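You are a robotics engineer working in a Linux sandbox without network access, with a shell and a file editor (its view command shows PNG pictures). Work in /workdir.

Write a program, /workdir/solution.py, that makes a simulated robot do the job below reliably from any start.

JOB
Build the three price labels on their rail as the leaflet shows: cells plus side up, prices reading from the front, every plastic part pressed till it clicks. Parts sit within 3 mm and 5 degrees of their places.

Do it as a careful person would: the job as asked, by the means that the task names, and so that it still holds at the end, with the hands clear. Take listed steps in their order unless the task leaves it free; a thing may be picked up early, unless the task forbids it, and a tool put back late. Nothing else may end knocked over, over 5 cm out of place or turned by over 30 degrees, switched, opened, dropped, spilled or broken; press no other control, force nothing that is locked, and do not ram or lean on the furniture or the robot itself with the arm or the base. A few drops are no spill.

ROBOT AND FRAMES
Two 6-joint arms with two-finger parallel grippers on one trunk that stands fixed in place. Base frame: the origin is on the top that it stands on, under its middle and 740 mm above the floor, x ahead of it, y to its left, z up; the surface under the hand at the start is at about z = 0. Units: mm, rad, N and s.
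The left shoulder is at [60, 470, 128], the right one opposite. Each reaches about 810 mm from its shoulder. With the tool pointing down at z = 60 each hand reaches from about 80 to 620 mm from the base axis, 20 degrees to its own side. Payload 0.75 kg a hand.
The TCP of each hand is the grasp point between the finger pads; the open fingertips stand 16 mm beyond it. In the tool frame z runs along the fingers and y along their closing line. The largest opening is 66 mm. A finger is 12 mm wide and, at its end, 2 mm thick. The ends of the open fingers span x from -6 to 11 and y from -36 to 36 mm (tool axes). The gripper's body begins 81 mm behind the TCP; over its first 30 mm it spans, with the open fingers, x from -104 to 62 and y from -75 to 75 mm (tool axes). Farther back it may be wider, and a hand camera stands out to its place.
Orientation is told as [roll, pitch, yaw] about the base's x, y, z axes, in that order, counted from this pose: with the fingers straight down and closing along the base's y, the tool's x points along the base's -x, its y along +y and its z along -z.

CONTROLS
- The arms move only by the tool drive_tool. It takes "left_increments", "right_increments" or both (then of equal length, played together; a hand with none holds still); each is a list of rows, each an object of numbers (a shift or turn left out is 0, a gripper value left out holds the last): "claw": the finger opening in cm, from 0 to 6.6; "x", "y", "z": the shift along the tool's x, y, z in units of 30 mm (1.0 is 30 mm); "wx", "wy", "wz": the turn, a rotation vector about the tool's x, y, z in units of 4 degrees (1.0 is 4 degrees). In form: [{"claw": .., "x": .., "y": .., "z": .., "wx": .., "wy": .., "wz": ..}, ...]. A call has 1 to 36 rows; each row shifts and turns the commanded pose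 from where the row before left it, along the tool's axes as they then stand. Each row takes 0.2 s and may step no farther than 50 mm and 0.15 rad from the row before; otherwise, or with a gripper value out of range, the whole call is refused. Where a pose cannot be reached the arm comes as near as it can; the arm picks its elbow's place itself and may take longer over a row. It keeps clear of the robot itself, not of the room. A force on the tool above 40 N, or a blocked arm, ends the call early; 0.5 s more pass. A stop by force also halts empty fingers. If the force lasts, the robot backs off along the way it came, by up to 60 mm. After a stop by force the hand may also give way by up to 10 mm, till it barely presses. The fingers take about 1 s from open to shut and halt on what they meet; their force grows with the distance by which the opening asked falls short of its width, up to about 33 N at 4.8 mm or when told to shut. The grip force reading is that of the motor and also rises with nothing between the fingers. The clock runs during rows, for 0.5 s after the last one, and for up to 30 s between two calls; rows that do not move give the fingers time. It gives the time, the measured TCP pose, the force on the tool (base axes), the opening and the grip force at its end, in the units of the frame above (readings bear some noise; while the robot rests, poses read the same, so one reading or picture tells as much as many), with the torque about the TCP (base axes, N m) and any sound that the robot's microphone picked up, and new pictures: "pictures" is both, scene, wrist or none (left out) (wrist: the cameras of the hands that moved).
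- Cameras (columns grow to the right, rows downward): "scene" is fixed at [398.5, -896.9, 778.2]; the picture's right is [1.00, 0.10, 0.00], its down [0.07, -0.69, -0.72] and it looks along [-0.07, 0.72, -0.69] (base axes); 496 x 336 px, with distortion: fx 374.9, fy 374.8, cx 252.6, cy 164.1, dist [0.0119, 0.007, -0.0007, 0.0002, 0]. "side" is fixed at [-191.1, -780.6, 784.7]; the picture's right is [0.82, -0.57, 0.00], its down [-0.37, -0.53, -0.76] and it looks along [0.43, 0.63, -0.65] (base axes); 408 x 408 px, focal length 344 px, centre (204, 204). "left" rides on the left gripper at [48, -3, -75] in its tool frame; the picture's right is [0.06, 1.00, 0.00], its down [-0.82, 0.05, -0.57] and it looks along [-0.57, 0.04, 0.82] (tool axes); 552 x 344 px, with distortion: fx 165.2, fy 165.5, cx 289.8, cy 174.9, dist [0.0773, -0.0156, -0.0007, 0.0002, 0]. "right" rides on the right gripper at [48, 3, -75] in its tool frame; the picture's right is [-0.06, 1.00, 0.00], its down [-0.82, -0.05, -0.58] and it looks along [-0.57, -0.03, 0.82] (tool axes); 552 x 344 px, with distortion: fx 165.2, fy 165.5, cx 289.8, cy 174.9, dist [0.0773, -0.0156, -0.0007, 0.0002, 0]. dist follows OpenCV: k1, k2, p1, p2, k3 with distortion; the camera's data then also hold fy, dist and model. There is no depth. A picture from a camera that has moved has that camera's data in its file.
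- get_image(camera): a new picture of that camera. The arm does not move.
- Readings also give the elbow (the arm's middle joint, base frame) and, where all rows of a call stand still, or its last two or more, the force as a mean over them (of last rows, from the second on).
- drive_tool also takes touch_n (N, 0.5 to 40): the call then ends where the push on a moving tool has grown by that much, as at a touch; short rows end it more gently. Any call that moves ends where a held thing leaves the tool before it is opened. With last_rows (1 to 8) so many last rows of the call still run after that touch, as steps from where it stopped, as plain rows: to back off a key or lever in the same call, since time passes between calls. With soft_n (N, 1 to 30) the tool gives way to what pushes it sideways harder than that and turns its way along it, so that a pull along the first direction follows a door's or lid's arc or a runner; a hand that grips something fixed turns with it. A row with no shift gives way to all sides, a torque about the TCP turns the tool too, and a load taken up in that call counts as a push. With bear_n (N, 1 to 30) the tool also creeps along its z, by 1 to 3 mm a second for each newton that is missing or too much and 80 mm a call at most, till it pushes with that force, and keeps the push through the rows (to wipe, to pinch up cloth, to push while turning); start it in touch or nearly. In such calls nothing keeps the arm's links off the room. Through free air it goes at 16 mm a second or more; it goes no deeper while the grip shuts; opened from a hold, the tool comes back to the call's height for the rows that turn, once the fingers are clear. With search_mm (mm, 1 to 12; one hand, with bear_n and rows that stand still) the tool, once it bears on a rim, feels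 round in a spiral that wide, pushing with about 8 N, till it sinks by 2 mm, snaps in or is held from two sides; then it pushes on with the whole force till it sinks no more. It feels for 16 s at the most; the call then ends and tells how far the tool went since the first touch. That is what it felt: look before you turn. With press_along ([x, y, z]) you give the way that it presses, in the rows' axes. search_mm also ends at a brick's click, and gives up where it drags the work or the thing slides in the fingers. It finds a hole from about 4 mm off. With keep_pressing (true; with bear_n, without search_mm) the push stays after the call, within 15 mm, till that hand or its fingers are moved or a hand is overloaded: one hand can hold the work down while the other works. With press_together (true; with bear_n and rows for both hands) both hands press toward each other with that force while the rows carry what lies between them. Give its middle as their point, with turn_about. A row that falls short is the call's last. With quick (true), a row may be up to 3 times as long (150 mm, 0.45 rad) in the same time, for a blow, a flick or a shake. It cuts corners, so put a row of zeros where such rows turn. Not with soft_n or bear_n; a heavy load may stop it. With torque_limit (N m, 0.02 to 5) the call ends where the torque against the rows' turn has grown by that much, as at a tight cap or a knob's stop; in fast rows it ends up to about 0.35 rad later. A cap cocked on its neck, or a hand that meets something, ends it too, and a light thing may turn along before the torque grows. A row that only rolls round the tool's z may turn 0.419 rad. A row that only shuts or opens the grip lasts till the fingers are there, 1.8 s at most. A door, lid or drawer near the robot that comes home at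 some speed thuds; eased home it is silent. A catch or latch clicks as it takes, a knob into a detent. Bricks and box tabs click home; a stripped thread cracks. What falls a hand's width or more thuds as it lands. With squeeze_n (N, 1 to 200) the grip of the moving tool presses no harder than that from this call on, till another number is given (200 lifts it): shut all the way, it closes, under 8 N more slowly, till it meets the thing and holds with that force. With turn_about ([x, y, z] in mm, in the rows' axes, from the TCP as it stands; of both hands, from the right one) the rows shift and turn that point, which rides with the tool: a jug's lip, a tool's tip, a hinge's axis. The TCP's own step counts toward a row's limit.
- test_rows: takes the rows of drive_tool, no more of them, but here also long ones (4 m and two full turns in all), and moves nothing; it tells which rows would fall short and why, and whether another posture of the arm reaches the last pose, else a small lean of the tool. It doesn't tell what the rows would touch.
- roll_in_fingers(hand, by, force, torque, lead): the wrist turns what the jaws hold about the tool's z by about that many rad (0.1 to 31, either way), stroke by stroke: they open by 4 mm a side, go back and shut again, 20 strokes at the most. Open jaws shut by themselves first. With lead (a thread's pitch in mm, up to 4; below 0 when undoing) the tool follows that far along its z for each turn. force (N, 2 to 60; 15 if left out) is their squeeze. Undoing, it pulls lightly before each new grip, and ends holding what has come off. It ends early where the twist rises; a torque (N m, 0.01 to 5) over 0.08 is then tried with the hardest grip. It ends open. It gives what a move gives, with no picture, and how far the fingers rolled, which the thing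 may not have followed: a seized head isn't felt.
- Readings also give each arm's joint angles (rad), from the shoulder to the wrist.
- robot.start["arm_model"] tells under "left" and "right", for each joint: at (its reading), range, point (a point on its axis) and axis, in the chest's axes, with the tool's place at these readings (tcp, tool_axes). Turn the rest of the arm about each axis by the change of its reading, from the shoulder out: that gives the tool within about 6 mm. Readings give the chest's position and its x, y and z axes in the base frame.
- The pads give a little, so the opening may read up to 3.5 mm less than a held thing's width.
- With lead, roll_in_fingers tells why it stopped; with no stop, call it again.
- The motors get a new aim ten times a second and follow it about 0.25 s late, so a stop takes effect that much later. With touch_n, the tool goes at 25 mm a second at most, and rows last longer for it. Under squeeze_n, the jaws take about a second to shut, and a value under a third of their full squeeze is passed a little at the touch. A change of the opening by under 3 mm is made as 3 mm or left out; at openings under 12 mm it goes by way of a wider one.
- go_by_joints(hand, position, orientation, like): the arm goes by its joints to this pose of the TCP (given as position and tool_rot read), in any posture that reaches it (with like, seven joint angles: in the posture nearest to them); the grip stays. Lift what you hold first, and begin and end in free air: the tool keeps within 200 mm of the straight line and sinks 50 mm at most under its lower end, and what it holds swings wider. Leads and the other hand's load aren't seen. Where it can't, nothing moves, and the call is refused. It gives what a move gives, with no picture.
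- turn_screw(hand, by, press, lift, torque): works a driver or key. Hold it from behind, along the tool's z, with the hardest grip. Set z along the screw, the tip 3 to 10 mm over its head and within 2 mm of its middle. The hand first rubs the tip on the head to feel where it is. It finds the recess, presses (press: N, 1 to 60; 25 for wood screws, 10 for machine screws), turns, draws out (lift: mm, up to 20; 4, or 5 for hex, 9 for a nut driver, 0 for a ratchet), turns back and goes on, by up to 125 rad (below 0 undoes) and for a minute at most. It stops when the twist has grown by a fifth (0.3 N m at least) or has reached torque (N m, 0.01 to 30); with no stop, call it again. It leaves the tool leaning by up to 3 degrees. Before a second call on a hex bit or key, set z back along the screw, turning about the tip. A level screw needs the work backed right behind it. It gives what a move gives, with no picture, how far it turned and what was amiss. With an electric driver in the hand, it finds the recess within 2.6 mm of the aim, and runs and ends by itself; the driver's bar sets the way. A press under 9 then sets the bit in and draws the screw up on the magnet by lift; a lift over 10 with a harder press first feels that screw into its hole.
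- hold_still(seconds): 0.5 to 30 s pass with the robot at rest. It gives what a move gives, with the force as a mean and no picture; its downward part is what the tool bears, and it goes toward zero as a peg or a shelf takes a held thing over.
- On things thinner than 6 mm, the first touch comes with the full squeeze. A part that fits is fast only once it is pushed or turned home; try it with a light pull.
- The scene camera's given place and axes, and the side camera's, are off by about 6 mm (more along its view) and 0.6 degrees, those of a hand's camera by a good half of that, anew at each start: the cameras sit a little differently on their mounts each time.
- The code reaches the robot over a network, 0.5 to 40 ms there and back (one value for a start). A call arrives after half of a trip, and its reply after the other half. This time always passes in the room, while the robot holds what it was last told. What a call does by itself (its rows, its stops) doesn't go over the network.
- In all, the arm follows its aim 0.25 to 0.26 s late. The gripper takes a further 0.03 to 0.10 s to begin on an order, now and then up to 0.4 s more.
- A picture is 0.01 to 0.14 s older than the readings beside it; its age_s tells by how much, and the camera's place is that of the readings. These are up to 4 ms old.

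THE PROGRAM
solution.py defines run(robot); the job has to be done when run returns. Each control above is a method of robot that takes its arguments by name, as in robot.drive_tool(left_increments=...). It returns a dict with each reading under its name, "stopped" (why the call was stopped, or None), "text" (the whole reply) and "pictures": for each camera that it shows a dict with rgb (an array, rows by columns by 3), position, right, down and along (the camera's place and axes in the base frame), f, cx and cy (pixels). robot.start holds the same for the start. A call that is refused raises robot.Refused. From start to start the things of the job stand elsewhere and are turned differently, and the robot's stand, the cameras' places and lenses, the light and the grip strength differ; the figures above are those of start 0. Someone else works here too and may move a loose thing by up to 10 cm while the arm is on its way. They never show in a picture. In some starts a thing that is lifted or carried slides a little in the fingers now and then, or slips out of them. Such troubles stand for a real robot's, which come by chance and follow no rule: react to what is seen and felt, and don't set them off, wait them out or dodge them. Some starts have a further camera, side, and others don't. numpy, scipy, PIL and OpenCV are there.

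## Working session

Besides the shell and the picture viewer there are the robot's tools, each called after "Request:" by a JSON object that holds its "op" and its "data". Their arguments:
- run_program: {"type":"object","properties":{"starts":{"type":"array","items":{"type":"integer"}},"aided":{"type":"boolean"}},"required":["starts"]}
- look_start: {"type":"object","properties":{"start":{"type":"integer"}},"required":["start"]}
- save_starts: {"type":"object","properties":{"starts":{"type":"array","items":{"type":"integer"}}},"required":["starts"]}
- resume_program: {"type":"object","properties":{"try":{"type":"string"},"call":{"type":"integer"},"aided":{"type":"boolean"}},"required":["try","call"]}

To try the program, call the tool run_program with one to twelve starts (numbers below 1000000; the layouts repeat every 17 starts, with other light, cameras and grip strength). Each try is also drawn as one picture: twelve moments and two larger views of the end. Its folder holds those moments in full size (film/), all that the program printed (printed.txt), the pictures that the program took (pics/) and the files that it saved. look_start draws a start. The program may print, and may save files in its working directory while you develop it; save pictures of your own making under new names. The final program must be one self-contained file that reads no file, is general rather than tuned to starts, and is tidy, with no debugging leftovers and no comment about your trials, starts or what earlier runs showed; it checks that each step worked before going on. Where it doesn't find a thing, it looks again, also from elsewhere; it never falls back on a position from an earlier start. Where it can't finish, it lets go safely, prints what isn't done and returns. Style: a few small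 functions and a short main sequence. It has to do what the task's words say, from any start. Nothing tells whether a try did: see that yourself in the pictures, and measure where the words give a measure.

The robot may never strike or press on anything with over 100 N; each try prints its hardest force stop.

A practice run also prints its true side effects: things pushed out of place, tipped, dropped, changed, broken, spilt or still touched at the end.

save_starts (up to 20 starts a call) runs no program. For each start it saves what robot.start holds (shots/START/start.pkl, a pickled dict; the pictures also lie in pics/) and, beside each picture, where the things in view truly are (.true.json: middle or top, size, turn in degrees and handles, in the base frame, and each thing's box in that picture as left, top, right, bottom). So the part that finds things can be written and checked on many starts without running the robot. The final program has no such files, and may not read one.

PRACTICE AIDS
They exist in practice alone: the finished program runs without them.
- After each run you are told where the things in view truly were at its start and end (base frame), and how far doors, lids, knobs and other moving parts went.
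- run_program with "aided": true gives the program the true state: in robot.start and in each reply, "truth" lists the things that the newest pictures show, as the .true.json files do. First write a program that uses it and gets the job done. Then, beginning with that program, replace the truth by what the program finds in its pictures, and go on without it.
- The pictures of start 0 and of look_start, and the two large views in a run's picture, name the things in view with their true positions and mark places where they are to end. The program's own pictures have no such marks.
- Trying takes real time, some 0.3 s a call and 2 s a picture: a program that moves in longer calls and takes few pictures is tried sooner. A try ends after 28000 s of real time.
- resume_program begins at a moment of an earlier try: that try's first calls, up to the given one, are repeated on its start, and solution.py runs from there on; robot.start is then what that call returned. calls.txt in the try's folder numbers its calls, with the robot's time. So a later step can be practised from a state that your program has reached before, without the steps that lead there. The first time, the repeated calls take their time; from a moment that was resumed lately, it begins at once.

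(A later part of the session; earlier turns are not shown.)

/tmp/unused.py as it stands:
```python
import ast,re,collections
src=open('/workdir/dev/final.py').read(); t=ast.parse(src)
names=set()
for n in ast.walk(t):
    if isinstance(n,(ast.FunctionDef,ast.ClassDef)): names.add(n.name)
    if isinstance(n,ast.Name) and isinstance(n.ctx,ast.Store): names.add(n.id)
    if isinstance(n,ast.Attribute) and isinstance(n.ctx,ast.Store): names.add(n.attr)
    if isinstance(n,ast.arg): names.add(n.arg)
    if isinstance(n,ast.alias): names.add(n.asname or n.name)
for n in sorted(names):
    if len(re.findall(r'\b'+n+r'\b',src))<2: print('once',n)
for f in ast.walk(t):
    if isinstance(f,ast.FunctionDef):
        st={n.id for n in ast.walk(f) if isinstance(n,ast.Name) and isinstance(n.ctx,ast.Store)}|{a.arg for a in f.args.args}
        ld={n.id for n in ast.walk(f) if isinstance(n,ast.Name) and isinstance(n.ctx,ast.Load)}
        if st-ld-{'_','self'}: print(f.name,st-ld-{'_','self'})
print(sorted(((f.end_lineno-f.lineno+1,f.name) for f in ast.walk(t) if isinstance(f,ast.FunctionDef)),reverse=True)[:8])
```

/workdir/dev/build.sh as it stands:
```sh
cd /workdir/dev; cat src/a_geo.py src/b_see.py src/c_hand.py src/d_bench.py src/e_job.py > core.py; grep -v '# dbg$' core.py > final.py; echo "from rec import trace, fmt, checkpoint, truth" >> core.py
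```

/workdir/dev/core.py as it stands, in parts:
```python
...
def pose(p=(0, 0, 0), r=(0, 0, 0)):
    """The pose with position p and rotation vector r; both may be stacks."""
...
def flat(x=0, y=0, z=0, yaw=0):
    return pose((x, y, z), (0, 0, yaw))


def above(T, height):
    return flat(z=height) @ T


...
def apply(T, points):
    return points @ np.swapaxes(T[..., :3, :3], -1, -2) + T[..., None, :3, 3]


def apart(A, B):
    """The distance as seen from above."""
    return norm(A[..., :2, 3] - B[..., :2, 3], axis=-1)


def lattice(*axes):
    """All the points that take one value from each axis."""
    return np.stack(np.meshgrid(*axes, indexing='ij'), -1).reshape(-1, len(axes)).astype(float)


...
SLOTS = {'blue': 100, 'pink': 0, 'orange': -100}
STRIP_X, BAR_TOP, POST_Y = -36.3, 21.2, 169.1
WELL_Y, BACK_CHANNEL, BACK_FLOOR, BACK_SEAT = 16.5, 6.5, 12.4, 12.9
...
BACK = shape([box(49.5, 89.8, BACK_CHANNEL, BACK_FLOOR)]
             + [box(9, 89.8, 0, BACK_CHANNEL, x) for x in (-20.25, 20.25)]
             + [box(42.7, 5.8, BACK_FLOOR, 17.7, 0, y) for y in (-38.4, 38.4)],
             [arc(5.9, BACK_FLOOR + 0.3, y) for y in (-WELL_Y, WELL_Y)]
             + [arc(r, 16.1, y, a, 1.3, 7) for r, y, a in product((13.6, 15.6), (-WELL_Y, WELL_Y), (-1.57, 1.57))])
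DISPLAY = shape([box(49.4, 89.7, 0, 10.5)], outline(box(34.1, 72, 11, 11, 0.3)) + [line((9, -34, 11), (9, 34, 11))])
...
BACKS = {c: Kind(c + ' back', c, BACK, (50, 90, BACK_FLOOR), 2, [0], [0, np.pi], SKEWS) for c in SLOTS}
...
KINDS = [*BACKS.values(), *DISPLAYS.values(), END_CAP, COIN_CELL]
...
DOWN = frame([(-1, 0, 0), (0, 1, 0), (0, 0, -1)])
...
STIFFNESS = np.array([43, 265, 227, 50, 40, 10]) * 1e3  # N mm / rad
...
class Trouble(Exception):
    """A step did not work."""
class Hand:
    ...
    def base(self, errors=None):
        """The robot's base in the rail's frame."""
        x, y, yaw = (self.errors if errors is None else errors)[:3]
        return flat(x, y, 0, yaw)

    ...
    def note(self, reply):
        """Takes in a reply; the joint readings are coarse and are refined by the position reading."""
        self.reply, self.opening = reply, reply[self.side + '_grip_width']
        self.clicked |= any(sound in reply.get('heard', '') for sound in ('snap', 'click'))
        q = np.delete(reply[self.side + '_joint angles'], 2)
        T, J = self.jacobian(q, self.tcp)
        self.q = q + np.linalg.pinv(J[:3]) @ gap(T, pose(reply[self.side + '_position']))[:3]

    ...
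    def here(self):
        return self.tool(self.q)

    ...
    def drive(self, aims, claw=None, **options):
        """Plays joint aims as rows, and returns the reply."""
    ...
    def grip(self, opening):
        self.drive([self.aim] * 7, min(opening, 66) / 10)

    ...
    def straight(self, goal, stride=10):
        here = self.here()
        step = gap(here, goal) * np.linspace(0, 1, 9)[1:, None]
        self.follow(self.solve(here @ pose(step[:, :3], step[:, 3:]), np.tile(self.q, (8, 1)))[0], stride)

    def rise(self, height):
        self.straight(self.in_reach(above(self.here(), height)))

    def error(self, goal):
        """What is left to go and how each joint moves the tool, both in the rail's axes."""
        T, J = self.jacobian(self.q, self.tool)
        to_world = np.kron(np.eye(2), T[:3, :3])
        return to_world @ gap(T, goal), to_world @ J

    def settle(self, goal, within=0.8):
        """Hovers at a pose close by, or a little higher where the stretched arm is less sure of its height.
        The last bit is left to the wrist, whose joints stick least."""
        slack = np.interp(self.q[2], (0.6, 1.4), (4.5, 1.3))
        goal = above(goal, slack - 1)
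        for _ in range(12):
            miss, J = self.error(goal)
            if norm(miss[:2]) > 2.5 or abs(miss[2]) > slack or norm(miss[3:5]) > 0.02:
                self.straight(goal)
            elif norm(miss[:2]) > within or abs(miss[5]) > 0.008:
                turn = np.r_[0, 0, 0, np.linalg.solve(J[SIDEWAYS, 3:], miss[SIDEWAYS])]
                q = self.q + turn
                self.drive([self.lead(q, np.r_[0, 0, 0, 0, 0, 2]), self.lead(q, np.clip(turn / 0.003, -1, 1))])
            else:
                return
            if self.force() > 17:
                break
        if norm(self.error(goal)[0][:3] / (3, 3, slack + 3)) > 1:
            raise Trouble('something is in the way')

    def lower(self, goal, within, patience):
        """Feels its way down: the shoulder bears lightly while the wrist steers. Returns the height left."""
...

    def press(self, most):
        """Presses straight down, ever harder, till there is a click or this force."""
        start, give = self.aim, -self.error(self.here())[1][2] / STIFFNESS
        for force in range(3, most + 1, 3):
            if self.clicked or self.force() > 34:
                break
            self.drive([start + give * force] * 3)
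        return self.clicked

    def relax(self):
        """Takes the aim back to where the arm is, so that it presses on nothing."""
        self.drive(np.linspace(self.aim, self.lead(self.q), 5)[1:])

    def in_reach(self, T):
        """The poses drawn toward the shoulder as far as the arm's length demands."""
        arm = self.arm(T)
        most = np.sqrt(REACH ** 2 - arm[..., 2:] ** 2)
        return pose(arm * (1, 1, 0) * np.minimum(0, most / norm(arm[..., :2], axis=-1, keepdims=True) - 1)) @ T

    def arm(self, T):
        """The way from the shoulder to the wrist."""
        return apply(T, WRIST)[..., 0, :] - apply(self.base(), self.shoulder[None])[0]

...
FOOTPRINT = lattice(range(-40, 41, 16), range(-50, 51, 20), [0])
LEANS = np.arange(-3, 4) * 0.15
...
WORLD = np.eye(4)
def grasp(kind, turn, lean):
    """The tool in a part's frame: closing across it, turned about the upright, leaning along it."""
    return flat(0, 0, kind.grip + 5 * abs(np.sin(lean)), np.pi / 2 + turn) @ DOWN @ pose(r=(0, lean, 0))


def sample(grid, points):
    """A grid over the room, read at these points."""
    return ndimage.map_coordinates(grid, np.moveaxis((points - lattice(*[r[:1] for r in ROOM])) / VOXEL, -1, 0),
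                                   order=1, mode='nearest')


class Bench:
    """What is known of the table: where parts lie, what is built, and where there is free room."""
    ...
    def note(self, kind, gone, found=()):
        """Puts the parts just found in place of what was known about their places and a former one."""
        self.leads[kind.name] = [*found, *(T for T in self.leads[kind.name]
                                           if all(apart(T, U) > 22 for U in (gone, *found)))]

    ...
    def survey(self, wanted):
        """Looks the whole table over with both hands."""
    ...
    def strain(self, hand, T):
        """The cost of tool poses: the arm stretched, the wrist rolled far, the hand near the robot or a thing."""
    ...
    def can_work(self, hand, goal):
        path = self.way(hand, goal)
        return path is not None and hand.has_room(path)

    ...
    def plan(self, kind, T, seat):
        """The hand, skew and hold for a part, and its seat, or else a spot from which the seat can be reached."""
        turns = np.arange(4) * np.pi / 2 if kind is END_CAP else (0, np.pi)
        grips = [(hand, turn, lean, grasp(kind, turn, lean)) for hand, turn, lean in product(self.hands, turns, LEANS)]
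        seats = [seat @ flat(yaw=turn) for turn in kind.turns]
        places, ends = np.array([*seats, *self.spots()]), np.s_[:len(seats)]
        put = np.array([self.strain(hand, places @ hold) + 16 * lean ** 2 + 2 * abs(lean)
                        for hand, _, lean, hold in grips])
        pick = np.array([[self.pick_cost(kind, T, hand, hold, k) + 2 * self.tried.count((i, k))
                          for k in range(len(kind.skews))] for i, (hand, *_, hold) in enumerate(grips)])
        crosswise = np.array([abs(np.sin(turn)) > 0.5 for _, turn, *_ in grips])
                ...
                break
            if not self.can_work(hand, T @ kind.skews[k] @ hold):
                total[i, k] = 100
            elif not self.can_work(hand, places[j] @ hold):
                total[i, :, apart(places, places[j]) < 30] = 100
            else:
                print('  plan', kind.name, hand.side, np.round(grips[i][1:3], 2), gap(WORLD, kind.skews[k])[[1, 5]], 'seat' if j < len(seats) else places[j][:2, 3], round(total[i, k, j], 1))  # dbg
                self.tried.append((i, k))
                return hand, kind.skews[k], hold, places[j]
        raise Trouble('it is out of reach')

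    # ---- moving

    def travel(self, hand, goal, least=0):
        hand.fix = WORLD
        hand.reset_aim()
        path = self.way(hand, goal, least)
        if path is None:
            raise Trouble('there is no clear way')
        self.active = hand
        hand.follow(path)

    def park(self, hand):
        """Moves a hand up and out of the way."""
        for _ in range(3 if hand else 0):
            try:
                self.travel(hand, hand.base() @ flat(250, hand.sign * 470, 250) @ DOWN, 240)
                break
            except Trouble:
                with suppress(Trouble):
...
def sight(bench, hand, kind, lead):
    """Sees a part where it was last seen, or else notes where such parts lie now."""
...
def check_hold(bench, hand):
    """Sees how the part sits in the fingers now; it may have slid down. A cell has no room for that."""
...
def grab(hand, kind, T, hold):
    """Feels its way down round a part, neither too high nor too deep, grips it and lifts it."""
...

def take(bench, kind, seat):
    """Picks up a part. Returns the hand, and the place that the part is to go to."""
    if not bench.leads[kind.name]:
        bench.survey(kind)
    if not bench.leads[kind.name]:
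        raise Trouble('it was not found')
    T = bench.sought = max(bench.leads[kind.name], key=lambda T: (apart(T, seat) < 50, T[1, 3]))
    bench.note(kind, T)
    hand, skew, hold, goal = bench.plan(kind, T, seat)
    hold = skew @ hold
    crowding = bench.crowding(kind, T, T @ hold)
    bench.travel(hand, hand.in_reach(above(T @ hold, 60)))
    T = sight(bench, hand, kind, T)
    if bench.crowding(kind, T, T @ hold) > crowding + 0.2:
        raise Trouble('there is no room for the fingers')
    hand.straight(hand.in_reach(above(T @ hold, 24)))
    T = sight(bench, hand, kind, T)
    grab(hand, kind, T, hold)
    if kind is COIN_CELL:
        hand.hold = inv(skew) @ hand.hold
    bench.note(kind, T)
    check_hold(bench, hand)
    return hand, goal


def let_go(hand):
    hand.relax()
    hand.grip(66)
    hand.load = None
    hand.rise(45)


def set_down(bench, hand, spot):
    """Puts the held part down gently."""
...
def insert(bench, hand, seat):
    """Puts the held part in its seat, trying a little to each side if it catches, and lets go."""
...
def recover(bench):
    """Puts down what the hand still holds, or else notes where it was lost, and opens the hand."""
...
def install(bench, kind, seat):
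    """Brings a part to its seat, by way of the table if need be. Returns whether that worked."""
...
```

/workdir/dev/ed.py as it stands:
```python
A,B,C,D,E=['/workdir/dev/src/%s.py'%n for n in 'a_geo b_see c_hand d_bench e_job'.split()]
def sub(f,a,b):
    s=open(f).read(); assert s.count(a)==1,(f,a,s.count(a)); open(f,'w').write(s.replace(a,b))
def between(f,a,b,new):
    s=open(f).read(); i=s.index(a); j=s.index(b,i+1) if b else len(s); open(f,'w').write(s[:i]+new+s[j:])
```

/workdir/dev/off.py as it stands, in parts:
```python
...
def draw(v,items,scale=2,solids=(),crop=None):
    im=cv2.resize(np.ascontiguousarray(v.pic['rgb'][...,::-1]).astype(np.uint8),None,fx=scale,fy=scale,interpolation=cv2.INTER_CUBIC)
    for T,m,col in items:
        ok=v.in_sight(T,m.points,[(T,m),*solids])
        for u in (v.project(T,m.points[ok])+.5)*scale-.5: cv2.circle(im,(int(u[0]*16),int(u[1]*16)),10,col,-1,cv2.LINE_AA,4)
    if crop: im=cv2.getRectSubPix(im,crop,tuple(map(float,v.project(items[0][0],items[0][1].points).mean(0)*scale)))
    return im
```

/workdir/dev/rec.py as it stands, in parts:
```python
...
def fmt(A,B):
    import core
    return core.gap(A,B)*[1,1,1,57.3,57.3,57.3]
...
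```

View /workdir/v/a.png

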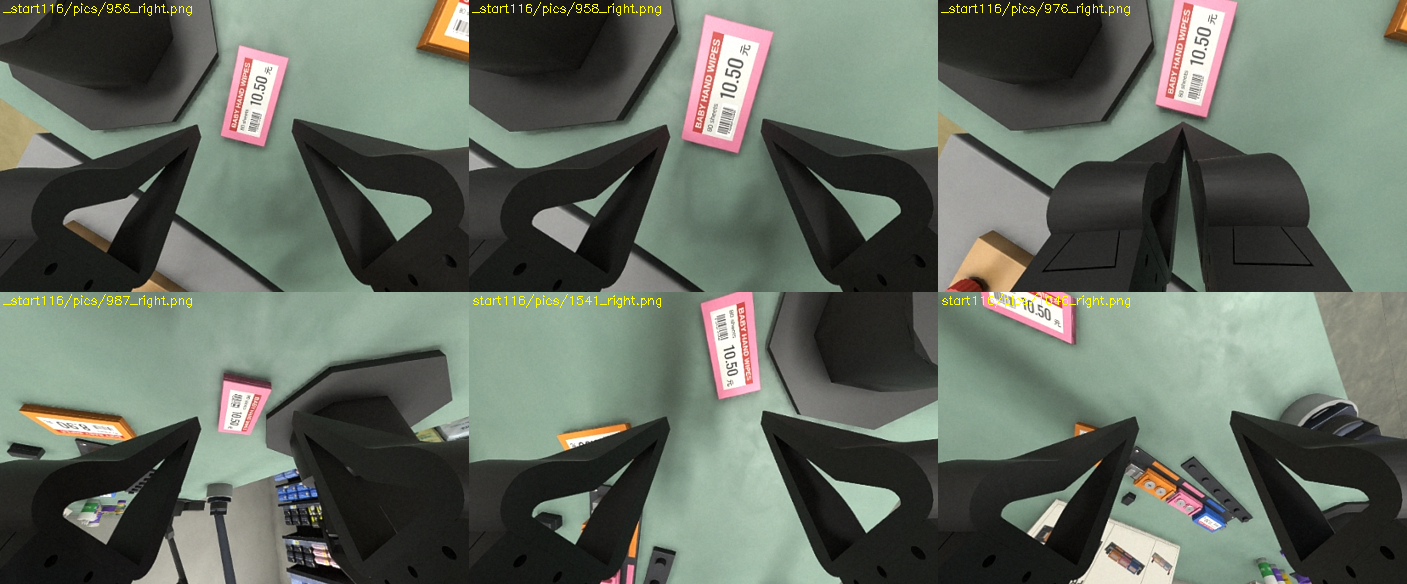

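View /workdir/v/b.png

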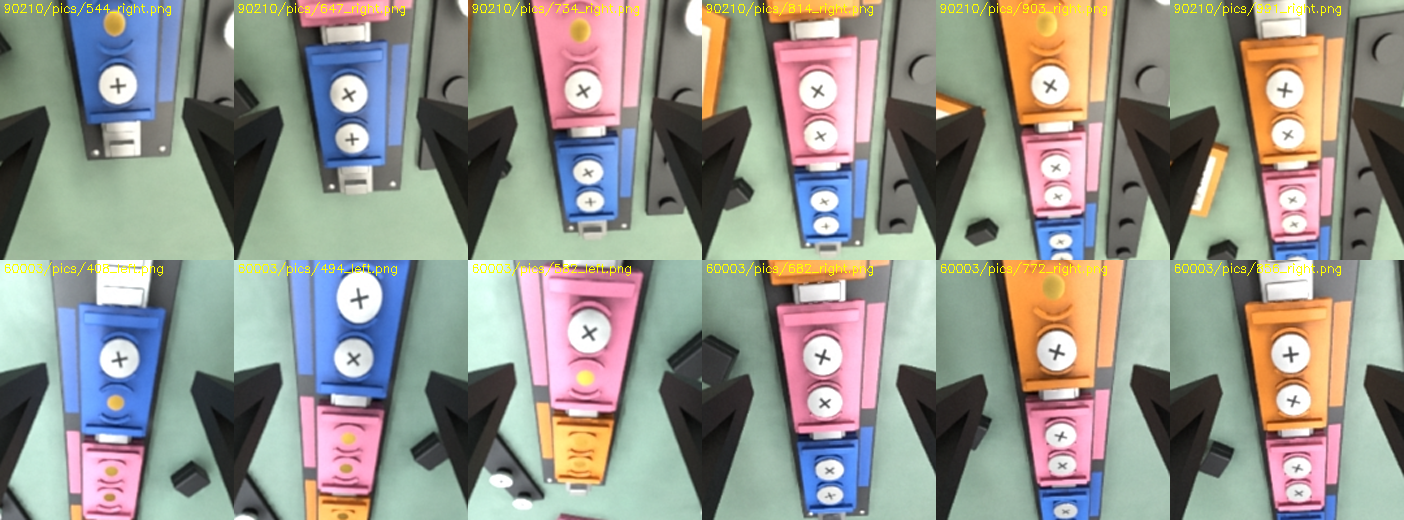

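```bash
cd /workdir && sed -n 895,965p runs/042_start116/calls.txt | awk '{printf "%s:%.1f:%s ", $1,$2-p,substr($4,1,2); p=$2}'; echo; cat dev/drop.py | head -60; sed -n 1,30p dev/tv.py
```

```text
895:1041.8:go 896:0.0:te 897:6.7:dr 898:0.7:dr 899:2.3:dr 900:0.8:dr 901:2.1:dr 902:1.5:dr 903:1.3:dr 904:0.9:dr 905:0.9:dr 906:1.0:dr 907:0.9:dr 908:0.9:dr 909:1.3:dr 910:0.9:dr 911:0.9:dr 912:0.9:dr 913:1.0:dr 914:0.9:dr 915:0.9:dr 916:2.7:dr 917:2.2:dr 918:0.7:dr 919:1.6:dr 920:2.8:dr 921:2.1:dr 922:0.3:te 923:0.0:te 924:0.0:te 925:0.0:te 926:0.8:go 927:0.0:te 928:7.7:dr 929:0.7:dr 930:1.8:te 931:0.0:te 932:0.1:te 933:0.0:te 934:0.0:te 935:0.0:te 936:0.1:te 937:0.0:te 938:0.7:go 939:0.7:go 940:0.1:te 941:6.9:dr 942:0.0:te 943:2.1:dr 944:0.7:dr 945:0.8:go 946:0.0:te 947:2.9:dr 948:0.7:dr 949:0.8:go 950:0.0:te 951:2.7:dr 952:0.8:dr 953:0.7:go 954:0.0:te 955:4.4:dr 956:0.7:dr 957:0.7:go 958:0.1:te 959:2.9:dr 960:0.7:dr 961:0.7:go 962:0.1:te 963:2.5:dr 964:0.7:dr 965:0.7:go 
"""dev only: drops parts on purpose, to test the recovery"""
import sys,numpy as np
sys.path.insert(0,'/workdir/dev')
import core,stub
from core import *
def go(robot,p=0.6,lo=0.45,**kw):
    rng=np.random.default_rng(int(abs(robot.start['left_position'][0]*10)+abs(robot.start['right_position'][1]*1000)))
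    insert0,install0=core.insert,core.install; armed=[False]
    def insert(bench,hand,seat):
        if armed[0]:
            armed[0]=False; hand.fix=WORLD; hand.reset_aim()
            path=bench.way(hand,hand.in_reach(above(seat@hand.hold,28)))
            j=int(3+rng.uniform(lo,1.1)*24); hand.follow(path[:j]); hand.grip(66); hand.grip(0)
            r=hand.drive([hand.aim],pictures='wrist'); nm=hand.load.name.split(); pp=r[hand.side+'_position']
            t=[x for x in r.get('truth',[]) if nm[0] in x['name'] and nm[-1] in x['name'] and 'holder' not in x['name']]
            x=min(t,key=lambda x:np.hypot(x['centre'][0]-pp[0],x['centre'][1]-pp[1]),default=None)
            print('DROP',hand.load.name,j,np.round((hand.here()@inv(hand.hold))[:3,3]),x and (x['centre'],x['tilt']))
            raise Trouble('dropped on purpose')
        return insert0(bench,hand,seat)
    def install(bench,kind,seat):
        armed[0]=rng.random()<p; n=bench.surveys
        survey0=bench.survey
        ok=install0(bench,kind,seat); print('RESULT',kind.name,ok,'surveys',bench.surveys-n)
        return ok or kind.shape is not BACK
    core.insert,core.install=insert,install
    survey0=Bench.survey
    def survey(self,wanted):
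        self.count=getattr(self,'count',{}); k=(wanted.name,len(self.built)); self.count[k]=self.count.get(k,0)+1
        if self.count[k]>2: raise Trouble('no more surveys')
        return survey0(self,wanted)
    Bench.survey=survey
    stub.go(robot,**kw)
"""dev: views from trace pickles"""
import pickle,types,numpy as np,sys
sys.path.insert(0,'/workdir/dev')
import core
from core import *
np.set_printoptions(precision=2,suppress=True,linewidth=200)
R={}
def load(path):
    tag,kind,found,ref,place,opening,pic,side,mount,table,hold=pickle.load(open(path,'rb'))
    if pic['f'] not in R: R[pic['f']]=pixel_rays(pic)
    h=types.SimpleNamespace(q=None,opening=opening,mount=mount,table=table,rays=R[pic['f']],side=side,hold=hold,tool=lambda q:place@inv(mount))
    v=View(h,pic); v.tag,v.kind,v.found,v.ref=tag,kind,found,ref
    return v
def parfit(make,p0,names,obs,sig,iters=4,reach=2):
    """obs: (view, T, solids, doubt). Fits shape parameters and a small pose change per observation."""
    p=np.array(p0,float); Ts=[o[1] for o in obs]
    for it in range(iters):
        m=make(*p); ms=[make(*(p+d)) for d in np.eye(len(p))*1e-3]
        n=len(p)+6*len(obs); H=np.zeros((n,n)); g=np.zeros(n); res=[]
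        for k,(v,T0,solids,doubt) in enumerate(obs):
            T=Ts[k]; at=v.project(T,m.points); al=v.project(T,m.points+m.tangents*.1)-at
            use=v.in_sight(T,m.points,[(T,m),*solids])&(norm(al,axis=1)>.015)
            if use.sum()<10: continue
            nr=al[use,::-1]*(-1,1)/norm(al[use],axis=1)[:,None]; off,st=v.edges(at[use],nr,reach); P=m.points[use]
            base=(at[use]*nr).sum(1); J=np.zeros((use.sum(),n))
            for i,mm in enumerate(ms): J[:,i]=((v.project(T,mm.points[use])*nr).sum(1)-base)/1e-3
            sl=np.array([((v.project(T,P+d)*nr).sum(1)-base)/.01 for d in np.eye(3)*.01]).T
            s=slice(len(p)+6*k,len(p)+6*k+6); J[:,s]=np.c_[sl,np.cross(P,sl)]
            w=np.minimum(st/20,1)/(1+(off/.4)**2); H+=J.T@(J*w[:,None]); g+=J.T@(w*off); res+=list(off[st>8])
            H[s,s]+=np.diag(1/np.square(doubt)); g[s]-=gap(T0,T)/np.square(doubt)
```

```bash
cd /workdir && cat > solution.py <<'EOF'
import numpy as np
def show(tag, r):
    t=[x for x in r.get('truth',[]) if 'pink price' in x['name']]
    print(tag, 'w', r['right_grip_width'], 'gf', r['right_gripper_force'], r['right_position'], r['right_force'], r.get('stopped'), r.get('heard'), [(x['centre'],x['yaw'],x['tilt']) for x in t])
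def run(robot):
    print(robot.start['right_tool_rot'])
    show('before', robot.drive_tool(right_increments=[{}], pictures='wrist'))
    show('shut', robot.drive_tool(right_increments=[{'claw':0}]*7, pictures='wrist'))
    from scipy.spatial.transform import Rotation
    R=Rotation.from_euler('xyz',robot.start['right_tool_rot']).as_matrix()@np.diag([-1,1,-1])
    d=R.T@np.array([0,0,10/30])
    for i in range(4):
        show('rise', robot.drive_tool(right_increments=[dict(x=d[0],y=d[1],z=d[2])], pictures='wrist'))
EOF
```

```text
(no output)
```

Request:
{"op": "resume_program", "data": {"try": "042_start116", "call": 915, "aided": true}}

```text
start 116: the program ran to its end; ended at 1075 s after 6 calls; force stops 0; side effects: none; picture: runs/043_start116/film.png
truly, at the start (base frame, mm): coin cell middle [267.0, 203.0, 19.0], turned -95.0 degrees; coin cell middle [261.0, 148.0, 19.0], turned -70.0 degrees; coin cell middle [256.0, 92.0, 19.0], turned -70.0 degrees; coin cell middle [251.0, 36.0, 19.0], turned -45.0 degrees; coin cell middle [246.0, -20.0, 19.0], turned -45.0 degrees; coin cell middle [241.0, -75.0, 19.0], turned -20.0 degrees; blue label back middle [428.0, 297.0, 9.0], turned 59.0 degrees; blue price display middle [551.0, -375.0, 6.0], turned -144.0 degrees; pink label back middle [457.0, 165.0, 9.0], turned -163.0 degrees; pink price display middle [217.0, -441.0, 6.0], turned 114.0 degrees; orange label back middle [247.0, 335.0, 9.0], turned 85.0 degrees; orange price display middle [345.0, -270.0, 6.0], turned 23.0 degrees; black end cap middle [130.0, 111.0, 9.0], turned -155.0 degrees; black end cap middle [427.0, -120.0, 9.0], turned 88.0 degrees; cell holder middle [254.0, 64.0, 8.0], turned -95.0 degrees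; price rail leaflet middle [626.0, -34.0, 133.0], turned -89.0 degrees
truly, at the end (base frame, mm): coin cell middle [330.0, 106.0, 31.0], turned -97.0 degrees; coin cell middle [330.0, 74.0, 31.0], turned -72.0 degrees; coin cell middle [330.0, 7.0, 31.0], turned -72.0 degrees; coin cell middle [330.0, -26.0, 31.0], turned -46.0 degrees; coin cell middle [330.0, -93.0, 31.0], turned -45.0 degrees; coin cell middle [330.0, -126.0, 31.0], turned -17.0 degrees; blue label back middle [330.0, 90.0, 24.0], turned -90.0 degrees; blue price display middle [330.0, 90.0, 34.0], turned -90.0 degrees; pink label back middle [330.0, -10.0, 24.0], turned 90.0 degrees; pink price display middle [198.0, -417.0, 6.0], turned 114.0 degrees; orange label back middle [330.0, -110.0, 24.0], turned -90.0 degrees; orange price display middle [345.0, -270.0, 6.0], turned 23.0 degrees; black end cap middle [130.0, 111.0, 9.0], turned -155.0 degrees; black end cap middle [427.0, -120.0, 9.0], turned 88.0 degrees; purple spout cap middle [285.0, 535.0, 7.0], turned -90.0 degrees; green banded wipes roll middle [390.0, 535.0, 51.0], turned -90.0 degrees
[0.009, 0.451, -0.852]
before w 65.9 gf 0.0 [234.0, -475.8, 14.3] [-2.3, 1.4, 1.2] None None [([198.0, -417.0, 6.0], 114.0, 0)]
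shut w 0.0 gf 26.3 [234.6, -476.3, 13.9] [-2.1, 0.6, -0.2] None None [([198.0, -417.0, 6.0], 114.0, 0)]
rise w 0.0 gf 25.7 [231.4, -475.4, 21.0] [-0.5, -0.2, -2.4] None None [([198.0, -417.0, 6.0], 114.0, 0)]
rise w 0.0 gf 25.7 [232.5, -475.8, 31.0] [-0.6, 0.7, -2.8] None None [([198.0, -417.0, 6.0], 114.0, 0)]
rise w 0.0 gf 25.4 [231.1, -475.5, 41.3] [-0.8, -0.3, -2.1] None None [([198.0, -417.0, 6.0], 114.0, 0)]
rise w 0.0 gf 25.8 [232.2, -475.5, 51.4] [-0.9, -0.7, -3.9] None None [([198.0, -417.0, 6.0], 114.0, 0)]
```

```bash
cd /workdir && cat > solution.py <<'EOF'
def run(robot):
    r=robot.drive_tool(right_increments=[{}], pictures='wrist')
    print(r['right_position'], r['right_force'], [(x['centre'],x['yaw']) for x in r['truth'] if 'pink price' in x['name']])
EOF
```

```text
(no output)
```

Request:
{"op": "resume_program", "data": {"try": "042_start116", "call": 902, "aided": true}}

```text
start 116: the program ran to its end; ended at 1057 s after 1 calls; force stops 0; side effects: none; picture: runs/044_start116/film.png
truly, at the start (base frame, mm): coin cell middle [267.0, 203.0, 19.0], turned -95.0 degrees; coin cell middle [261.0, 148.0, 19.0], turned -70.0 degrees; coin cell middle [256.0, 92.0, 19.0], turned -70.0 degrees; coin cell middle [251.0, 36.0, 19.0], turned -45.0 degrees; coin cell middle [246.0, -20.0, 19.0], turned -45.0 degrees; coin cell middle [241.0, -75.0, 19.0], turned -20.0 degrees; blue label back middle [428.0, 297.0, 9.0], turned 59.0 degrees; blue price display middle [551.0, -375.0, 6.0], turned -144.0 degrees; pink label back middle [457.0, 165.0, 9.0], turned -163.0 degrees; pink price display middle [217.0, -441.0, 6.0], turned 114.0 degrees; orange label back middle [247.0, 335.0, 9.0], turned 85.0 degrees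; orange price display middle [345.0, -270.0, 6.0], turned 23.0 degrees; black end cap middle [130.0, 111.0, 9.0], turned -155.0 degrees; black end cap middle [427.0, -120.0, 9.0], turned 88.0 degrees; cell holder middle [254.0, 64.0, 8.0], turned -95.0 degrees; price rail leaflet middle [626.0, -34.0, 133.0], turned -89.0 degrees
truly, at the end (base frame, mm): coin cell middle [330.0, 106.0, 31.0], turned -97.0 degrees; coin cell middle [330.0, 74.0, 31.0], turned -72.0 degrees; coin cell middle [330.0, 7.0, 31.0], turned -72.0 degrees; coin cell middle [330.0, -26.0, 31.0], turned -46.0 degrees; coin cell middle [330.0, -93.0, 31.0], turned -45.0 degrees; coin cell middle [330.0, -126.0, 31.0], turned -17.0 degrees; blue label back middle [330.0, 90.0, 24.0], turned -90.0 degrees; blue price display middle [330.0, 90.0, 34.0], turned -90.0 degrees; pink label back middle [330.0, -10.0, 24.0], turned 90.0 degrees; pink price display middle [198.0, -417.0, 6.0], turned 114.0 degrees; orange label back middle [330.0, -110.0, 24.0], turned -90.0 degrees; orange price display middle [345.0, -270.0, 6.0], turned 23.0 degrees; black end cap middle [130.0, 111.0, 9.0], turned -155.0 degrees; black end cap middle [427.0, -120.0, 9.0], turned 88.0 degrees; purple spout cap middle [285.0, 535.0, 7.0], turned -90.0 degrees; green banded wipes roll middle [390.0, 535.0, 51.0], turned -90.0 degrees
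[235.8, -476.6, 19.3] [-1.0, 0.3, -0.6] [([198.0, -417.0, 6.0], 114.0)]
```

```bash
cd /workdir && cp -r dev/src dev/src_042 && cat > /tmp/e3.py <<'EOF'
import sys; sys.path.insert(0,'/workdir/dev')
from ed import *
sub(D,'''                return hand, kind.skews[k], hold, places[j]
        raise Trouble('it is out of reach')
''','''                return hand, kind.skews[k], hold, places[j]

    def plan_drag(self, kind, T):
        """The hand and its pose on a part's top, and a shift over free table after which the part can be taken."""
        shifts = pose(lattice(range(-80, 81, 20), range(-80, 81, 20), [0]))
        footprints = apply(shifts @ T, FOOTPRINT)
        its_own = (abs(apply(inv(T), footprints)[..., :2]) < (45, 65)).all(-1)
        shifts = shifts[(its_own | (sample(self.free * 1.0, footprints) > 0.9)).all(-1) & (apart(shifts, WORLD) > 30)]
        holds = np.array([grasp(kind, turn, lean) for turn, lean in product(np.arange(12) * np.pi / 6, LEANS)])
        grips = np.array([grasp(kind, turn, lean) for turn, lean in product((0, np.pi), LEANS)])
        touches = np.array([flat(x, 0, kind.size[2] - kind.grip) @ hold for x in (0, -15, 15) for hold in holds])
        total = np.array([self.strain(hand, T @ touches) + self.strain(hand, shifts[:, None] @ T @ touches)
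                          + self.strain(hand, shifts[:, None] @ T @ grips).min(1, keepdims=True)
                          + apart(shifts, WORLD)[:, None] / 50 + abs(touches[:, 0, 3]) / 10 for hand in self.hands])
        for i, j, k in zip(*np.unravel_index(np.argsort(total, None)[:200:10], total.shape)):
            hand, touch = self.hands[i], T @ touches[k]
            if total[i, j, k] < 100 and self.can_work(hand, touch) and self.can_work(hand, shifts[j] @ touch):
                print('  drag', kind.name, hand.side, k // 84, k % 84 // 7, k % 7, shifts[j][:2, 3], round(total[i, j, k], 1))  # dbg
                return hand, touches[k], shifts[j]
        raise Trouble('it is out of reach')
''')
sub(E,'''def take(bench, kind, seat):
''','''def drag(bench, kind, T):
    """Draws a part that no grip can reach to a better place, with the shut fingertips on its top."""
    hand, touch, shift = bench.plan_drag(kind, T)
    bench.travel(hand, hand.in_reach(above(T @ touch, 50)))
    T = sight(bench, hand, kind, T)
    bench.note(kind, T, [shift @ T])
    hand.grip(0)
    hand.settle(above(T @ touch, 6))
    hand.lower(T @ touch, -3, 0)
    print('  touched', fmt(T @ touch, hand.here()), hand.reply[hand.side + '_force'])  # dbg
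    hand.straight(above(shift @ hand.here(), -2))
    print('  drawn', fmt(shift @ T @ touch, hand.here()), hand.reply[hand.side + '_force'])  # dbg
    hand.relax()
    hand.rise(40)
    hand.grip(66)


def take(bench, kind, seat):
''')
sub(E,'''    hand, skew, hold, goal = bench.plan(kind, T, seat)
''','''    plan = bench.plan(kind, T, seat)
    if not plan:
        if kind.colour in SLOTS:
            drag(bench, kind, T)
        raise Trouble('no grip could reach it')
    hand, skew, hold, goal = plan
''')
EOF
python /tmp/e3.py && sh dev/build.sh && cat > dev/dragtest.py <<'EOF'
"""dev only: drags every back and display that lies near a base"""
import sys,numpy as np
sys.path.insert(0,'/workdir/dev')
import core,stub
from core import *
def true(hand,kind):
    r=hand.drive([hand.aim],pictures='wrist'); nm=kind.name.split()
    return [(x['centre'],x['yaw'],x['tilt']) for x in r.get('truth',[]) if nm[0] in x['name'] and nm[-1] in x['name']]
def run(robot):
    bench=Bench(robot)
    for hand in bench.hands: bench.park(hand)
    bench.survey(None)
    near=sorted(((min(norm(h.arm(T@DOWN)[:2]) for h in bench.hands),i,T) for i,k in enumerate(KINDS[:6]) for T in bench.leads[k.name][:1]),key=lambda x:x[0])
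    for d,i,T in near[:2]+near[-1:]:
        kind=KINDS[i]
        try:
            bench.note(kind,T); drag(bench,kind,T)
            print('RESULT: %s %.0f'%(kind.name,d),true(bench.active,kind))
        except Trouble as e: print('RESULT: %s %.0f'%(kind.name,d),e); recover(bench)
    bench.park(bench.active)
def go(robot):
    core.run=run; stub.go(robot)
EOF
printf "import sys; sys.path.insert(0,'/workdir/dev'); import dragtest\ndef run(robot): dragtest.go(robot)\n" > solution.py
```

```text
(no output)
```

Request:
{"op": "run_program", "data": {"starts": [116,113], "aided": true}}

```text
start 116: the program ran to its end; ended at 188 s after 166 calls; force stops 0; side effects: none; picture: runs/045_start116/film.png
truly, at the start (base frame, mm): coin cell middle [267.0, 203.0, 19.0], turned -95.0 degrees; coin cell middle [261.0, 148.0, 19.0], turned -70.0 degrees; coin cell middle [256.0, 92.0, 19.0], turned -70.0 degrees; coin cell middle [251.0, 36.0, 19.0], turned -45.0 degrees; coin cell middle [246.0, -20.0, 19.0], turned -45.0 degrees; coin cell middle [241.0, -75.0, 19.0], turned -20.0 degrees; blue label back middle [428.0, 297.0, 9.0], turned 59.0 degrees; blue price display middle [551.0, -375.0, 6.0], turned -144.0 degrees; pink label back middle [457.0, 165.0, 9.0], turned -163.0 degrees; pink price display middle [217.0, -441.0, 6.0], turned 114.0 degrees; orange label back middle [247.0, 335.0, 9.0], turned 85.0 degrees; orange price display middle [345.0, -270.0, 6.0], turned 23.0 degrees; black end cap middle [130.0, 111.0, 9.0], turned -155.0 degrees; black end cap middle [427.0, -120.0, 9.0], turned 88.0 degrees; cell holder middle [254.0, 64.0, 8.0], turned -95.0 degrees; price rail leaflet middle [626.0, -34.0, 133.0], turned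 -89.0 degrees
truly, at the end (base frame, mm): coin cell middle [267.0, 203.0, 19.0], turned -95.0 degrees; coin cell middle [261.0, 148.0, 19.0], turned -70.0 degrees; coin cell middle [256.0, 92.0, 19.0], turned -70.0 degrees; coin cell middle [251.0, 36.0, 19.0], turned -45.0 degrees; coin cell middle [246.0, -20.0, 19.0], turned -45.0 degrees; coin cell middle [241.0, -75.0, 19.0], turned -20.0 degrees; blue label back middle [428.0, 297.0, 9.0], turned 59.0 degrees; blue price display middle [551.0, -375.0, 6.0], turned -144.0 degrees; pink label back middle [457.0, 165.0, 9.0], turned -163.0 degrees; pink price display middle [274.0, -422.0, 6.0], turned 114.0 degrees; orange label back middle [212.0, 334.0, 9.0], turned 85.0 degrees; orange price display middle [345.0, -270.0, 6.0], turned 23.0 degrees; black end cap middle [130.0, 111.0, 9.0], turned -155.0 degrees; black end cap middle [427.0, -120.0, 9.0], turned 88.0 degrees; purple spout cap middle [285.0, 535.0, 7.0], turned -90.0 degrees; green banded wipes roll middle [390.0, 535.0, 51.0], turned -90.0 degrees
end cpu 10 ['RESULT: pink display 149 [([274.0, -422.0, 6.0], 114.0, 0)]', 'RESULT: orange back 225 [([212.0, 334.0, 9.0], 85.0, 0)]', 'RESULT: pink back 497 [([457.0, 165.0, 9.0], -163.0, 0)]']

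start 113: the program ran to its end; ended at 192 s after 162 calls; force stops 0; side effects: none; picture: runs/045_start113/film.png
truly, at the start (base frame, mm): coin cell middle [125.0, 24.0, 19.0], turned -78.0 degrees; coin cell middle [137.0, -31.0, 19.0], turned -53.0 degrees; coin cell middle [148.0, -86.0, 19.0], turned -53.0 degrees; coin cell middle [159.0, -141.0, 19.0], turned -28.0 degrees; coin cell middle [171.0, -195.0, 19.0], turned -28.0 degrees; coin cell middle [182.0, -250.0, 19.0], turned -3.0 degrees; blue label back middle [299.0, 148.0, 9.0], turned 178.0 degrees; blue price display middle [146.0, -631.0, 6.0], turned 159.0 degrees; pink label back middle [416.0, 42.0, 9.0], turned 78.0 degrees; pink price display middle [418.0, -279.0, 6.0], turned 66.0 degrees; orange label back middle [354.0, 239.0, 9.0], turned -152.0 degrees; orange price display middle [264.0, -479.0, 6.0], turned 97.0 degrees; black end cap middle [37.0, 84.0, 9.0], turned 63.0 degrees; black end cap middle [360.0, -405.0, 9.0], turned -94.0 degrees; price rail leaflet middle [577.0, -177.0, 133.0], turned -90.0 degrees; cell holder middle [154.0, -113.0, 8.0], turned -78.0 degrees
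truly, at the end (base frame, mm): coin cell middle [125.0, 24.0, 19.0], turned -78.0 degrees; coin cell middle [137.0, -31.0, 19.0], turned -53.0 degrees; coin cell middle [148.0, -86.0, 19.0], turned -53.0 degrees; coin cell middle [159.0, -141.0, 19.0], turned -28.0 degrees; coin cell middle [171.0, -195.0, 19.0], turned -28.0 degrees; coin cell middle [182.0, -250.0, 19.0], turned -3.0 degrees; blue label back middle [299.0, 148.0, 9.0], turned 178.0 degrees; blue price display middle [184.0, -614.0, 6.0], turned 159.0 degrees; pink label back middle [399.0, 74.0, 9.0], turned 78.0 degrees; pink price display middle [418.0, -279.0, 6.0], turned 66.0 degrees; orange label back middle [354.0, 239.0, 9.0], turned -152.0 degrees; orange price display middle [265.0, -515.0, 6.0], turned 97.0 degrees; black end cap middle [37.0, 84.0, 9.0], turned 63.0 degrees; black end cap middle [360.0, -405.0, 9.0], turned -94.0 degrees; purple banded wipes roll middle [340.0, 475.0, 51.0], turned 50.0 degrees; green banded wipes roll middle [340.0, 385.0, 51.0], turned -90.0 degrees
end cpu 12 ['RESULT: blue display 182 [([184.0, -614.0, 6.0], 159.0, 0)]', 'RESULT: orange display 191 [([265.0, -515.0, 6.0], 97.0, 0)]', 'RESULT: pink back 547 [([399.0, 74.0, 9.0], 78.0, 0)]']
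```

```bash
cd /workdir && for s in 116 113; do grep -vE "^(SURVEY|CHECK)" runs/045_start$s/out.txt | cut -c1-200; done
```

```text
  drag pink display right 0 3 6 [60. 20.] 2.2
  #89 sight r 1 [ 0.45 -0.22  1.62 -0.03 -0.07 -0.21] 1.00/180 w65.9  norail 0.00/0
  touched [ 0.97  0.22  0.13 -0.21  1.32  0.27] [-5.6, -0.4, 27.8]
  drawn [ 3.96  0.34  1.19 -0.14  1.83  0.44] [-3.8, -2.1, 10.7]
RESULT: pink display 149 [([274.0, -422.0, 6.0], 114.0, 0)]
  drag orange back left 0 2 6 [-40.   0.] 0.9
  #117 sight l 1 [ 1.78  1.1  -0.03  0.09 -0.05 -0.02] 0.98/262 w65.9  norail 0.90/73
  touched [ 1.32  0.27 -4.66  0.07  0.69  0.1 ] [0.6, -0.3, 13.6]
  drawn [-2.55  2.02 -6.81 -0.13 -0.31  0.1 ] [2.6, 1.5, 8.3]
RESULT: orange back 225 [([212.0, 334.0, 9.0], 85.0, 0)]
  drag pink back left 0 4 0 [-20.  40.] 1.7
  #139 sight l 1 [ 0.39 -0.37 -0.03  0.93 -0.07  0.15] 0.96/285 w65.9  rail [-2.11  1.2  -3.38 -0.01 -0.98 -0.07] 0.87/309
  touched [-2.36  0.08 -3.45  0.24  0.31  0.07] [1.6, -0.4, 9.6]
  drawn [-2.06  0.46 -3.35  0.28  0.38  0.13] [1.1, 0.3, -0.3]
RESULT: pink back 497 [([457.0, 165.0, 9.0], -163.0, 0)]
  drag blue display right 0 0 6 [40. 20.] 4.5
  #89 sight r 1 [-2.62 -0.07  0.21  0.01 -0.03 -0.18] 0.80/145 w66.0  norail 0.00/0
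  touched [ 0.91  0.37 -0.02 -0.54  1.61 -0.33] [-0.7, 3.4, 17.0]
  drawn [ 2.08 -3.63 -0.14 -0.29  1.66 -0.11] [-1.4, -1.8, 6.6]
RESULT: blue display 182 [([184.0, -614.0, 6.0], 159.0, 0)]
  drag orange display right 0 2 6 [  0. -40.] 0.9
  #111 sight r 1 [ 0.24 -1.34 -1.04 -0.09 -0.12 -0.26] 0.98/174 w65.4  rail [-0.12  1.85  0.86 -0.02 -0.15  0.07] 0.92/201
  touched [-0.43  0.01 -0.63  0.12  1.53 -0.01] [-0.5, -0.7, 14.3]
  drawn [-0.38  4.54 -0.75 -0.42  1.49 -0.31] [-0.2, 3.4, 6.7]
RESULT: orange display 191 [([265.0, -515.0, 6.0], 97.0, 0)]
  drag pink back left 0 2 0 [-20.  40.] 2.1
  untracked [ 0.11 -0.95 -0.56  0.22 -0.36  0.26] 0.56 True
  #139 sight l 1 [ 0.14 -3.65 -0.66  0.68 -0.75  0.12] 0.56/179 w66.0  rail [-0.57  1.47 -0.02 -0.3  -1.23 -0.13] 0.88/327
  touched [-2.8  -0.46 -3.76  0.19  0.48  0.01] [-2.5, 3.5, 8.4]
  drawn [-5.24 -1.44 -3.79  0.61 -0.17 -0.15] [-1.0, 0.8, 1.0]
RESULT: pink back 547 [([399.0, 74.0, 9.0], 78.0, 0)]
```

```bash
cd /workdir && cat > /tmp/e4.py <<'EOF'
import sys; sys.path.insert(0,'/workdir/dev')
from ed import *
sub(C,'''    def press(self, most):
''','''    def draw(self, shift):
        """Moves sideways while it bears on what it touches, with about 6 N."""
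        give = np.sum(self.error(self.here())[1][2] ** 2 / STIFFNESS)
        self.straight(above(shift @ self.here(), -6 * give))

    def press(self, most):
''')
between(E,"def drag(bench, kind, T):","    hold = skew @ hold\n",'''def seek(bench, kind, seat):
    """The place of the next part of a kind: one that was left at its seat, or else the leftmost."""
    if not bench.leads[kind.name]:
        bench.survey(kind)
    if not bench.leads[kind.name]:
        raise Trouble('it was not found')
    bench.sought = max(bench.leads[kind.name], key=lambda T: (apart(T, seat) < 50, T[1, 3]))
    bench.note(kind, bench.sought)
    return bench.sought


def drag(bench, kind, T):
    """Draws a part into the open, with the shut fingertips on its top. Returns where it should lie now."""
    hand, touch, shift = bench.plan_drag(kind, T)
    bench.travel(hand, hand.in_reach(above(T @ touch, 50)))
    T = sight(bench, hand, kind, T)
    hand.grip(0)
    hand.settle(above(T @ touch, 8))
    hand.lower(T @ touch, -3, 0)
    print('  touched', fmt(T @ touch, hand.here()), hand.reply[hand.side + '_force'])  # dbg
    hand.draw(shift)
    print('  drawn', fmt(shift @ T @ touch, hand.here()), hand.reply[hand.side + '_force'])  # dbg
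    let_go(hand)
    bench.note(kind, T)
    bench.close_view = None
    return shift @ T


def take(bench, kind, seat, stuck):
    """Picks up a part, first drawing it into the open if need be. Returns the hand and the part's next place."""
    T = seek(bench, kind, seat)
    plan = bench.plan(kind, T, seat)
    if kind.colour in SLOTS and (stuck or not plan):
        T = drag(bench, kind, T)
        plan = bench.plan(kind, T, seat)
    if not plan:
        raise Trouble('it is out of reach')
    hand, skew, hold, goal = plan
''')
sub(E,'''    for _ in range(12):
        try:
            hand, goal = take(bench, kind, seat)
''','''    for attempt in range(15):
        try:
            hand, goal = take(bench, kind, seat, stuck=attempt % 5 == 4)
''')
# let_go moves up, next to grab
s=open(E).read()
blk='''def let_go(hand):
    hand.relax()
    hand.grip(66)
    hand.load = None
    hand.rise(45)


'''
s=s.replace(blk,'').replace("def seek(bench",blk+"def seek(bench")
open(E,'w').write(s)
sub(E,'''    let_go(hand)
    bench.note(kind, T)
    bench.close_view = None
''','''    hand.relax()
    hand.rise(40)
    hand.grip(66)
    bench.note(kind, T)
    bench.close_view = None
''')
sub(D,'''        """The hand, skew and hold for a part, and its seat, or else a spot from which the seat can be reached."""
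''','''        """The hand, skew and hold for a part, and its seat or a spot on the way there; None if no grip reaches it."""
''')
EOF
python /tmp/e4.py && sh dev/build.sh && python /tmp/unused.py && awk 'length>120{print FILENAME": "FNR": "length}' dev/final.py; sed -n '/^def recover/,/^def steps/p' dev/src/e_job.py
cat > dev/dragtest.py <<'EOF'
"""dev only: pushes a back and a display into awkward places, then does the backs and takes that display"""
import sys,numpy as np
sys.path.insert(0,'/workdir/dev')
import core,stub
from core import *
def true(hand,kind):
    r=hand.drive([hand.aim],pictures='wrist'); nm=kind.name.split()
    return [(x['centre'],x['yaw'],x['tilt']) for x in r.get('truth',[]) if nm[0] in x['name'] and nm[-1] in x['name']]
def spoil(bench,kind,T,mode):
    """carries the part to a tangential place, then drags it toward the foot (or against another part)"""
    hand=min(bench.hands,key=lambda h:norm(h.arm(T@DOWN)[:2])); sh=apply(hand.base(),hand.shoulder[None])[0]
    spots0=bench.spots
    x,y,yaw=lattice(range(-300,200,10),range(-620,621,10),[0]).T
    a=np.arctan2(y-sh[1],x-sh[0]); r=np.hypot(x-sh[0],y-sh[1])
    P=np.concatenate([pose(np.c_[x,y,0*x],np.outer(a+k,(0,0,1)))[(r>205)&(r<220)] for k in (0,np.pi)])
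    P=P[sample(bench.free*1.0,apply(P,FOOTPRINT)).min(-1)>0.9]
    bench.note(kind,T); best=None
    for turn in (0,np.pi):
        hold=grasp(kind,turn,0); c=bench.strain(hand,P@hold)+bench.strain(hand,T@hold)
        if best is None or c.min()<best[0]: best=c.min(),hold,P[c.argmin()]
    _,hold,S=best
    bench.travel(hand,hand.in_reach(above(T@hold,60))); T=sight(bench,hand,kind,T)
    hand.straight(hand.in_reach(above(T@hold,24))); T=sight(bench,hand,kind,T); grab(hand,kind,T,hold); bench.note(kind,T); check_hold(bench,hand)
    set_down(bench,hand,S); bench.note(kind,S)
    d=sh[:2]-S[:2,3]; shift=flat(*d*(1-mode/norm(d)))
    touches=np.array([flat(x,0,kind.size[2]-kind.grip)@grasp(kind,t,l) for x in (-15,15) for t in np.arange(12)*np.pi/6 for l in (-.45,.45,.55)])
    k=(bench.strain(hand,S@touches)+bench.strain(hand,shift@S@touches)).argmin()
    bench.plan_drag=lambda kind,T:(hand,touches[k],shift)
    try: U=drag(bench,kind,S)
    finally: del bench.plan_drag
    print('SPOILT: %s'%kind.name,true(hand,kind)); bench.note(kind,S,[U])
def run(robot):
    bench=Bench(robot)
    for hand in bench.hands: bench.park(hand)
    bench.survey(None)
    for kinds,dist in ((KINDS[:3],140),(KINDS[3:6],146)):
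        d,i,T=min(((abs(330-min(norm(h.arm(T@DOWN)[:2]) for h in bench.hands)),i,T) for i,k in enumerate(kinds) for T in bench.leads[k.name][:1]),key=lambda x:x[0])
        kind=kinds[i]; back=flat(0,SLOTS[kind.colour],BAR_TOP-BACK_CHANNEL)
        try: spoil(bench,kind,T,dist)
        except Trouble as e: print('SPOIL FAILED: ',e); recover(bench)
        if kind.shape is DISPLAY and not any(s is BACK and apart(U,back)<5 for U,s in bench.built): install(bench,BACKS[kind.colour],back)
        print('RESULT: %s'%kind.name,install(bench,kind,back if kind.shape is BACK else above(back,BACK_SEAT)))
    bench.park(bench.active)
def go(robot):
    core.run=run; stub.go(robot)
EOF
```

```text
[(29, 'plan'), (24, 'take'), (21, 'tamp'), (21, 'fit'), (20, 'solve'), (19, 'settle'), (19, 'scan'), (19, 'install')]
def recover(bench):
    """Puts down what the hand still holds, or else notes where it was lost, and opens the hand."""
    hand = bench.active
    if hand and hand.load and not hand.has_shut() and not hand.clicked:
        spots = bench.spots()
        best = spots[np.argsort(bench.strain(hand, spots @ hand.hold) + apart(spots, hand.here()) / 100)[:60:6]]
        with suppress(Trouble, StopIteration):
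            set_down(bench, hand, next(spot for spot in best if bench.can_work(hand, spot @ hand.hold)))
    with suppress(Trouble):
        if hand and hand.load:
            below = level(hand.here() @ inv(hand.hold))
            bench.leads[hand.load.name].append(above(below, -below[2, 3]))
            if not hand.has_shut():
                hand.lower(above(hand.here(), -60), 0, 0)
            let_go(hand)
        elif hand and hand.opening < 60:
            hand.rise(30)
            hand.grip(66)


def install(bench, kind, seat):
    """Brings a part to its seat, by way of the table if need be. Returns whether that worked."""
    bench.sought, bench.tried = None, []
    for attempt in range(15):
        try:
            hand, goal = take(bench, kind, seat, stuck=attempt % 5 == 4)
            if apart(goal, seat) > 1:
                set_down(bench, hand, goal)
                continue
            insert(bench, hand, goal)
            if kind is COIN_CELL:
                tamp(bench, hand, goal)
            check_seat(bench, hand, kind, goal)
            bench.built.append((seat, kind.shape))
            return True
        except Trouble as why:
            print(f'{kind.name}: {why}')
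            recover(bench)
    return False


def steps():
```

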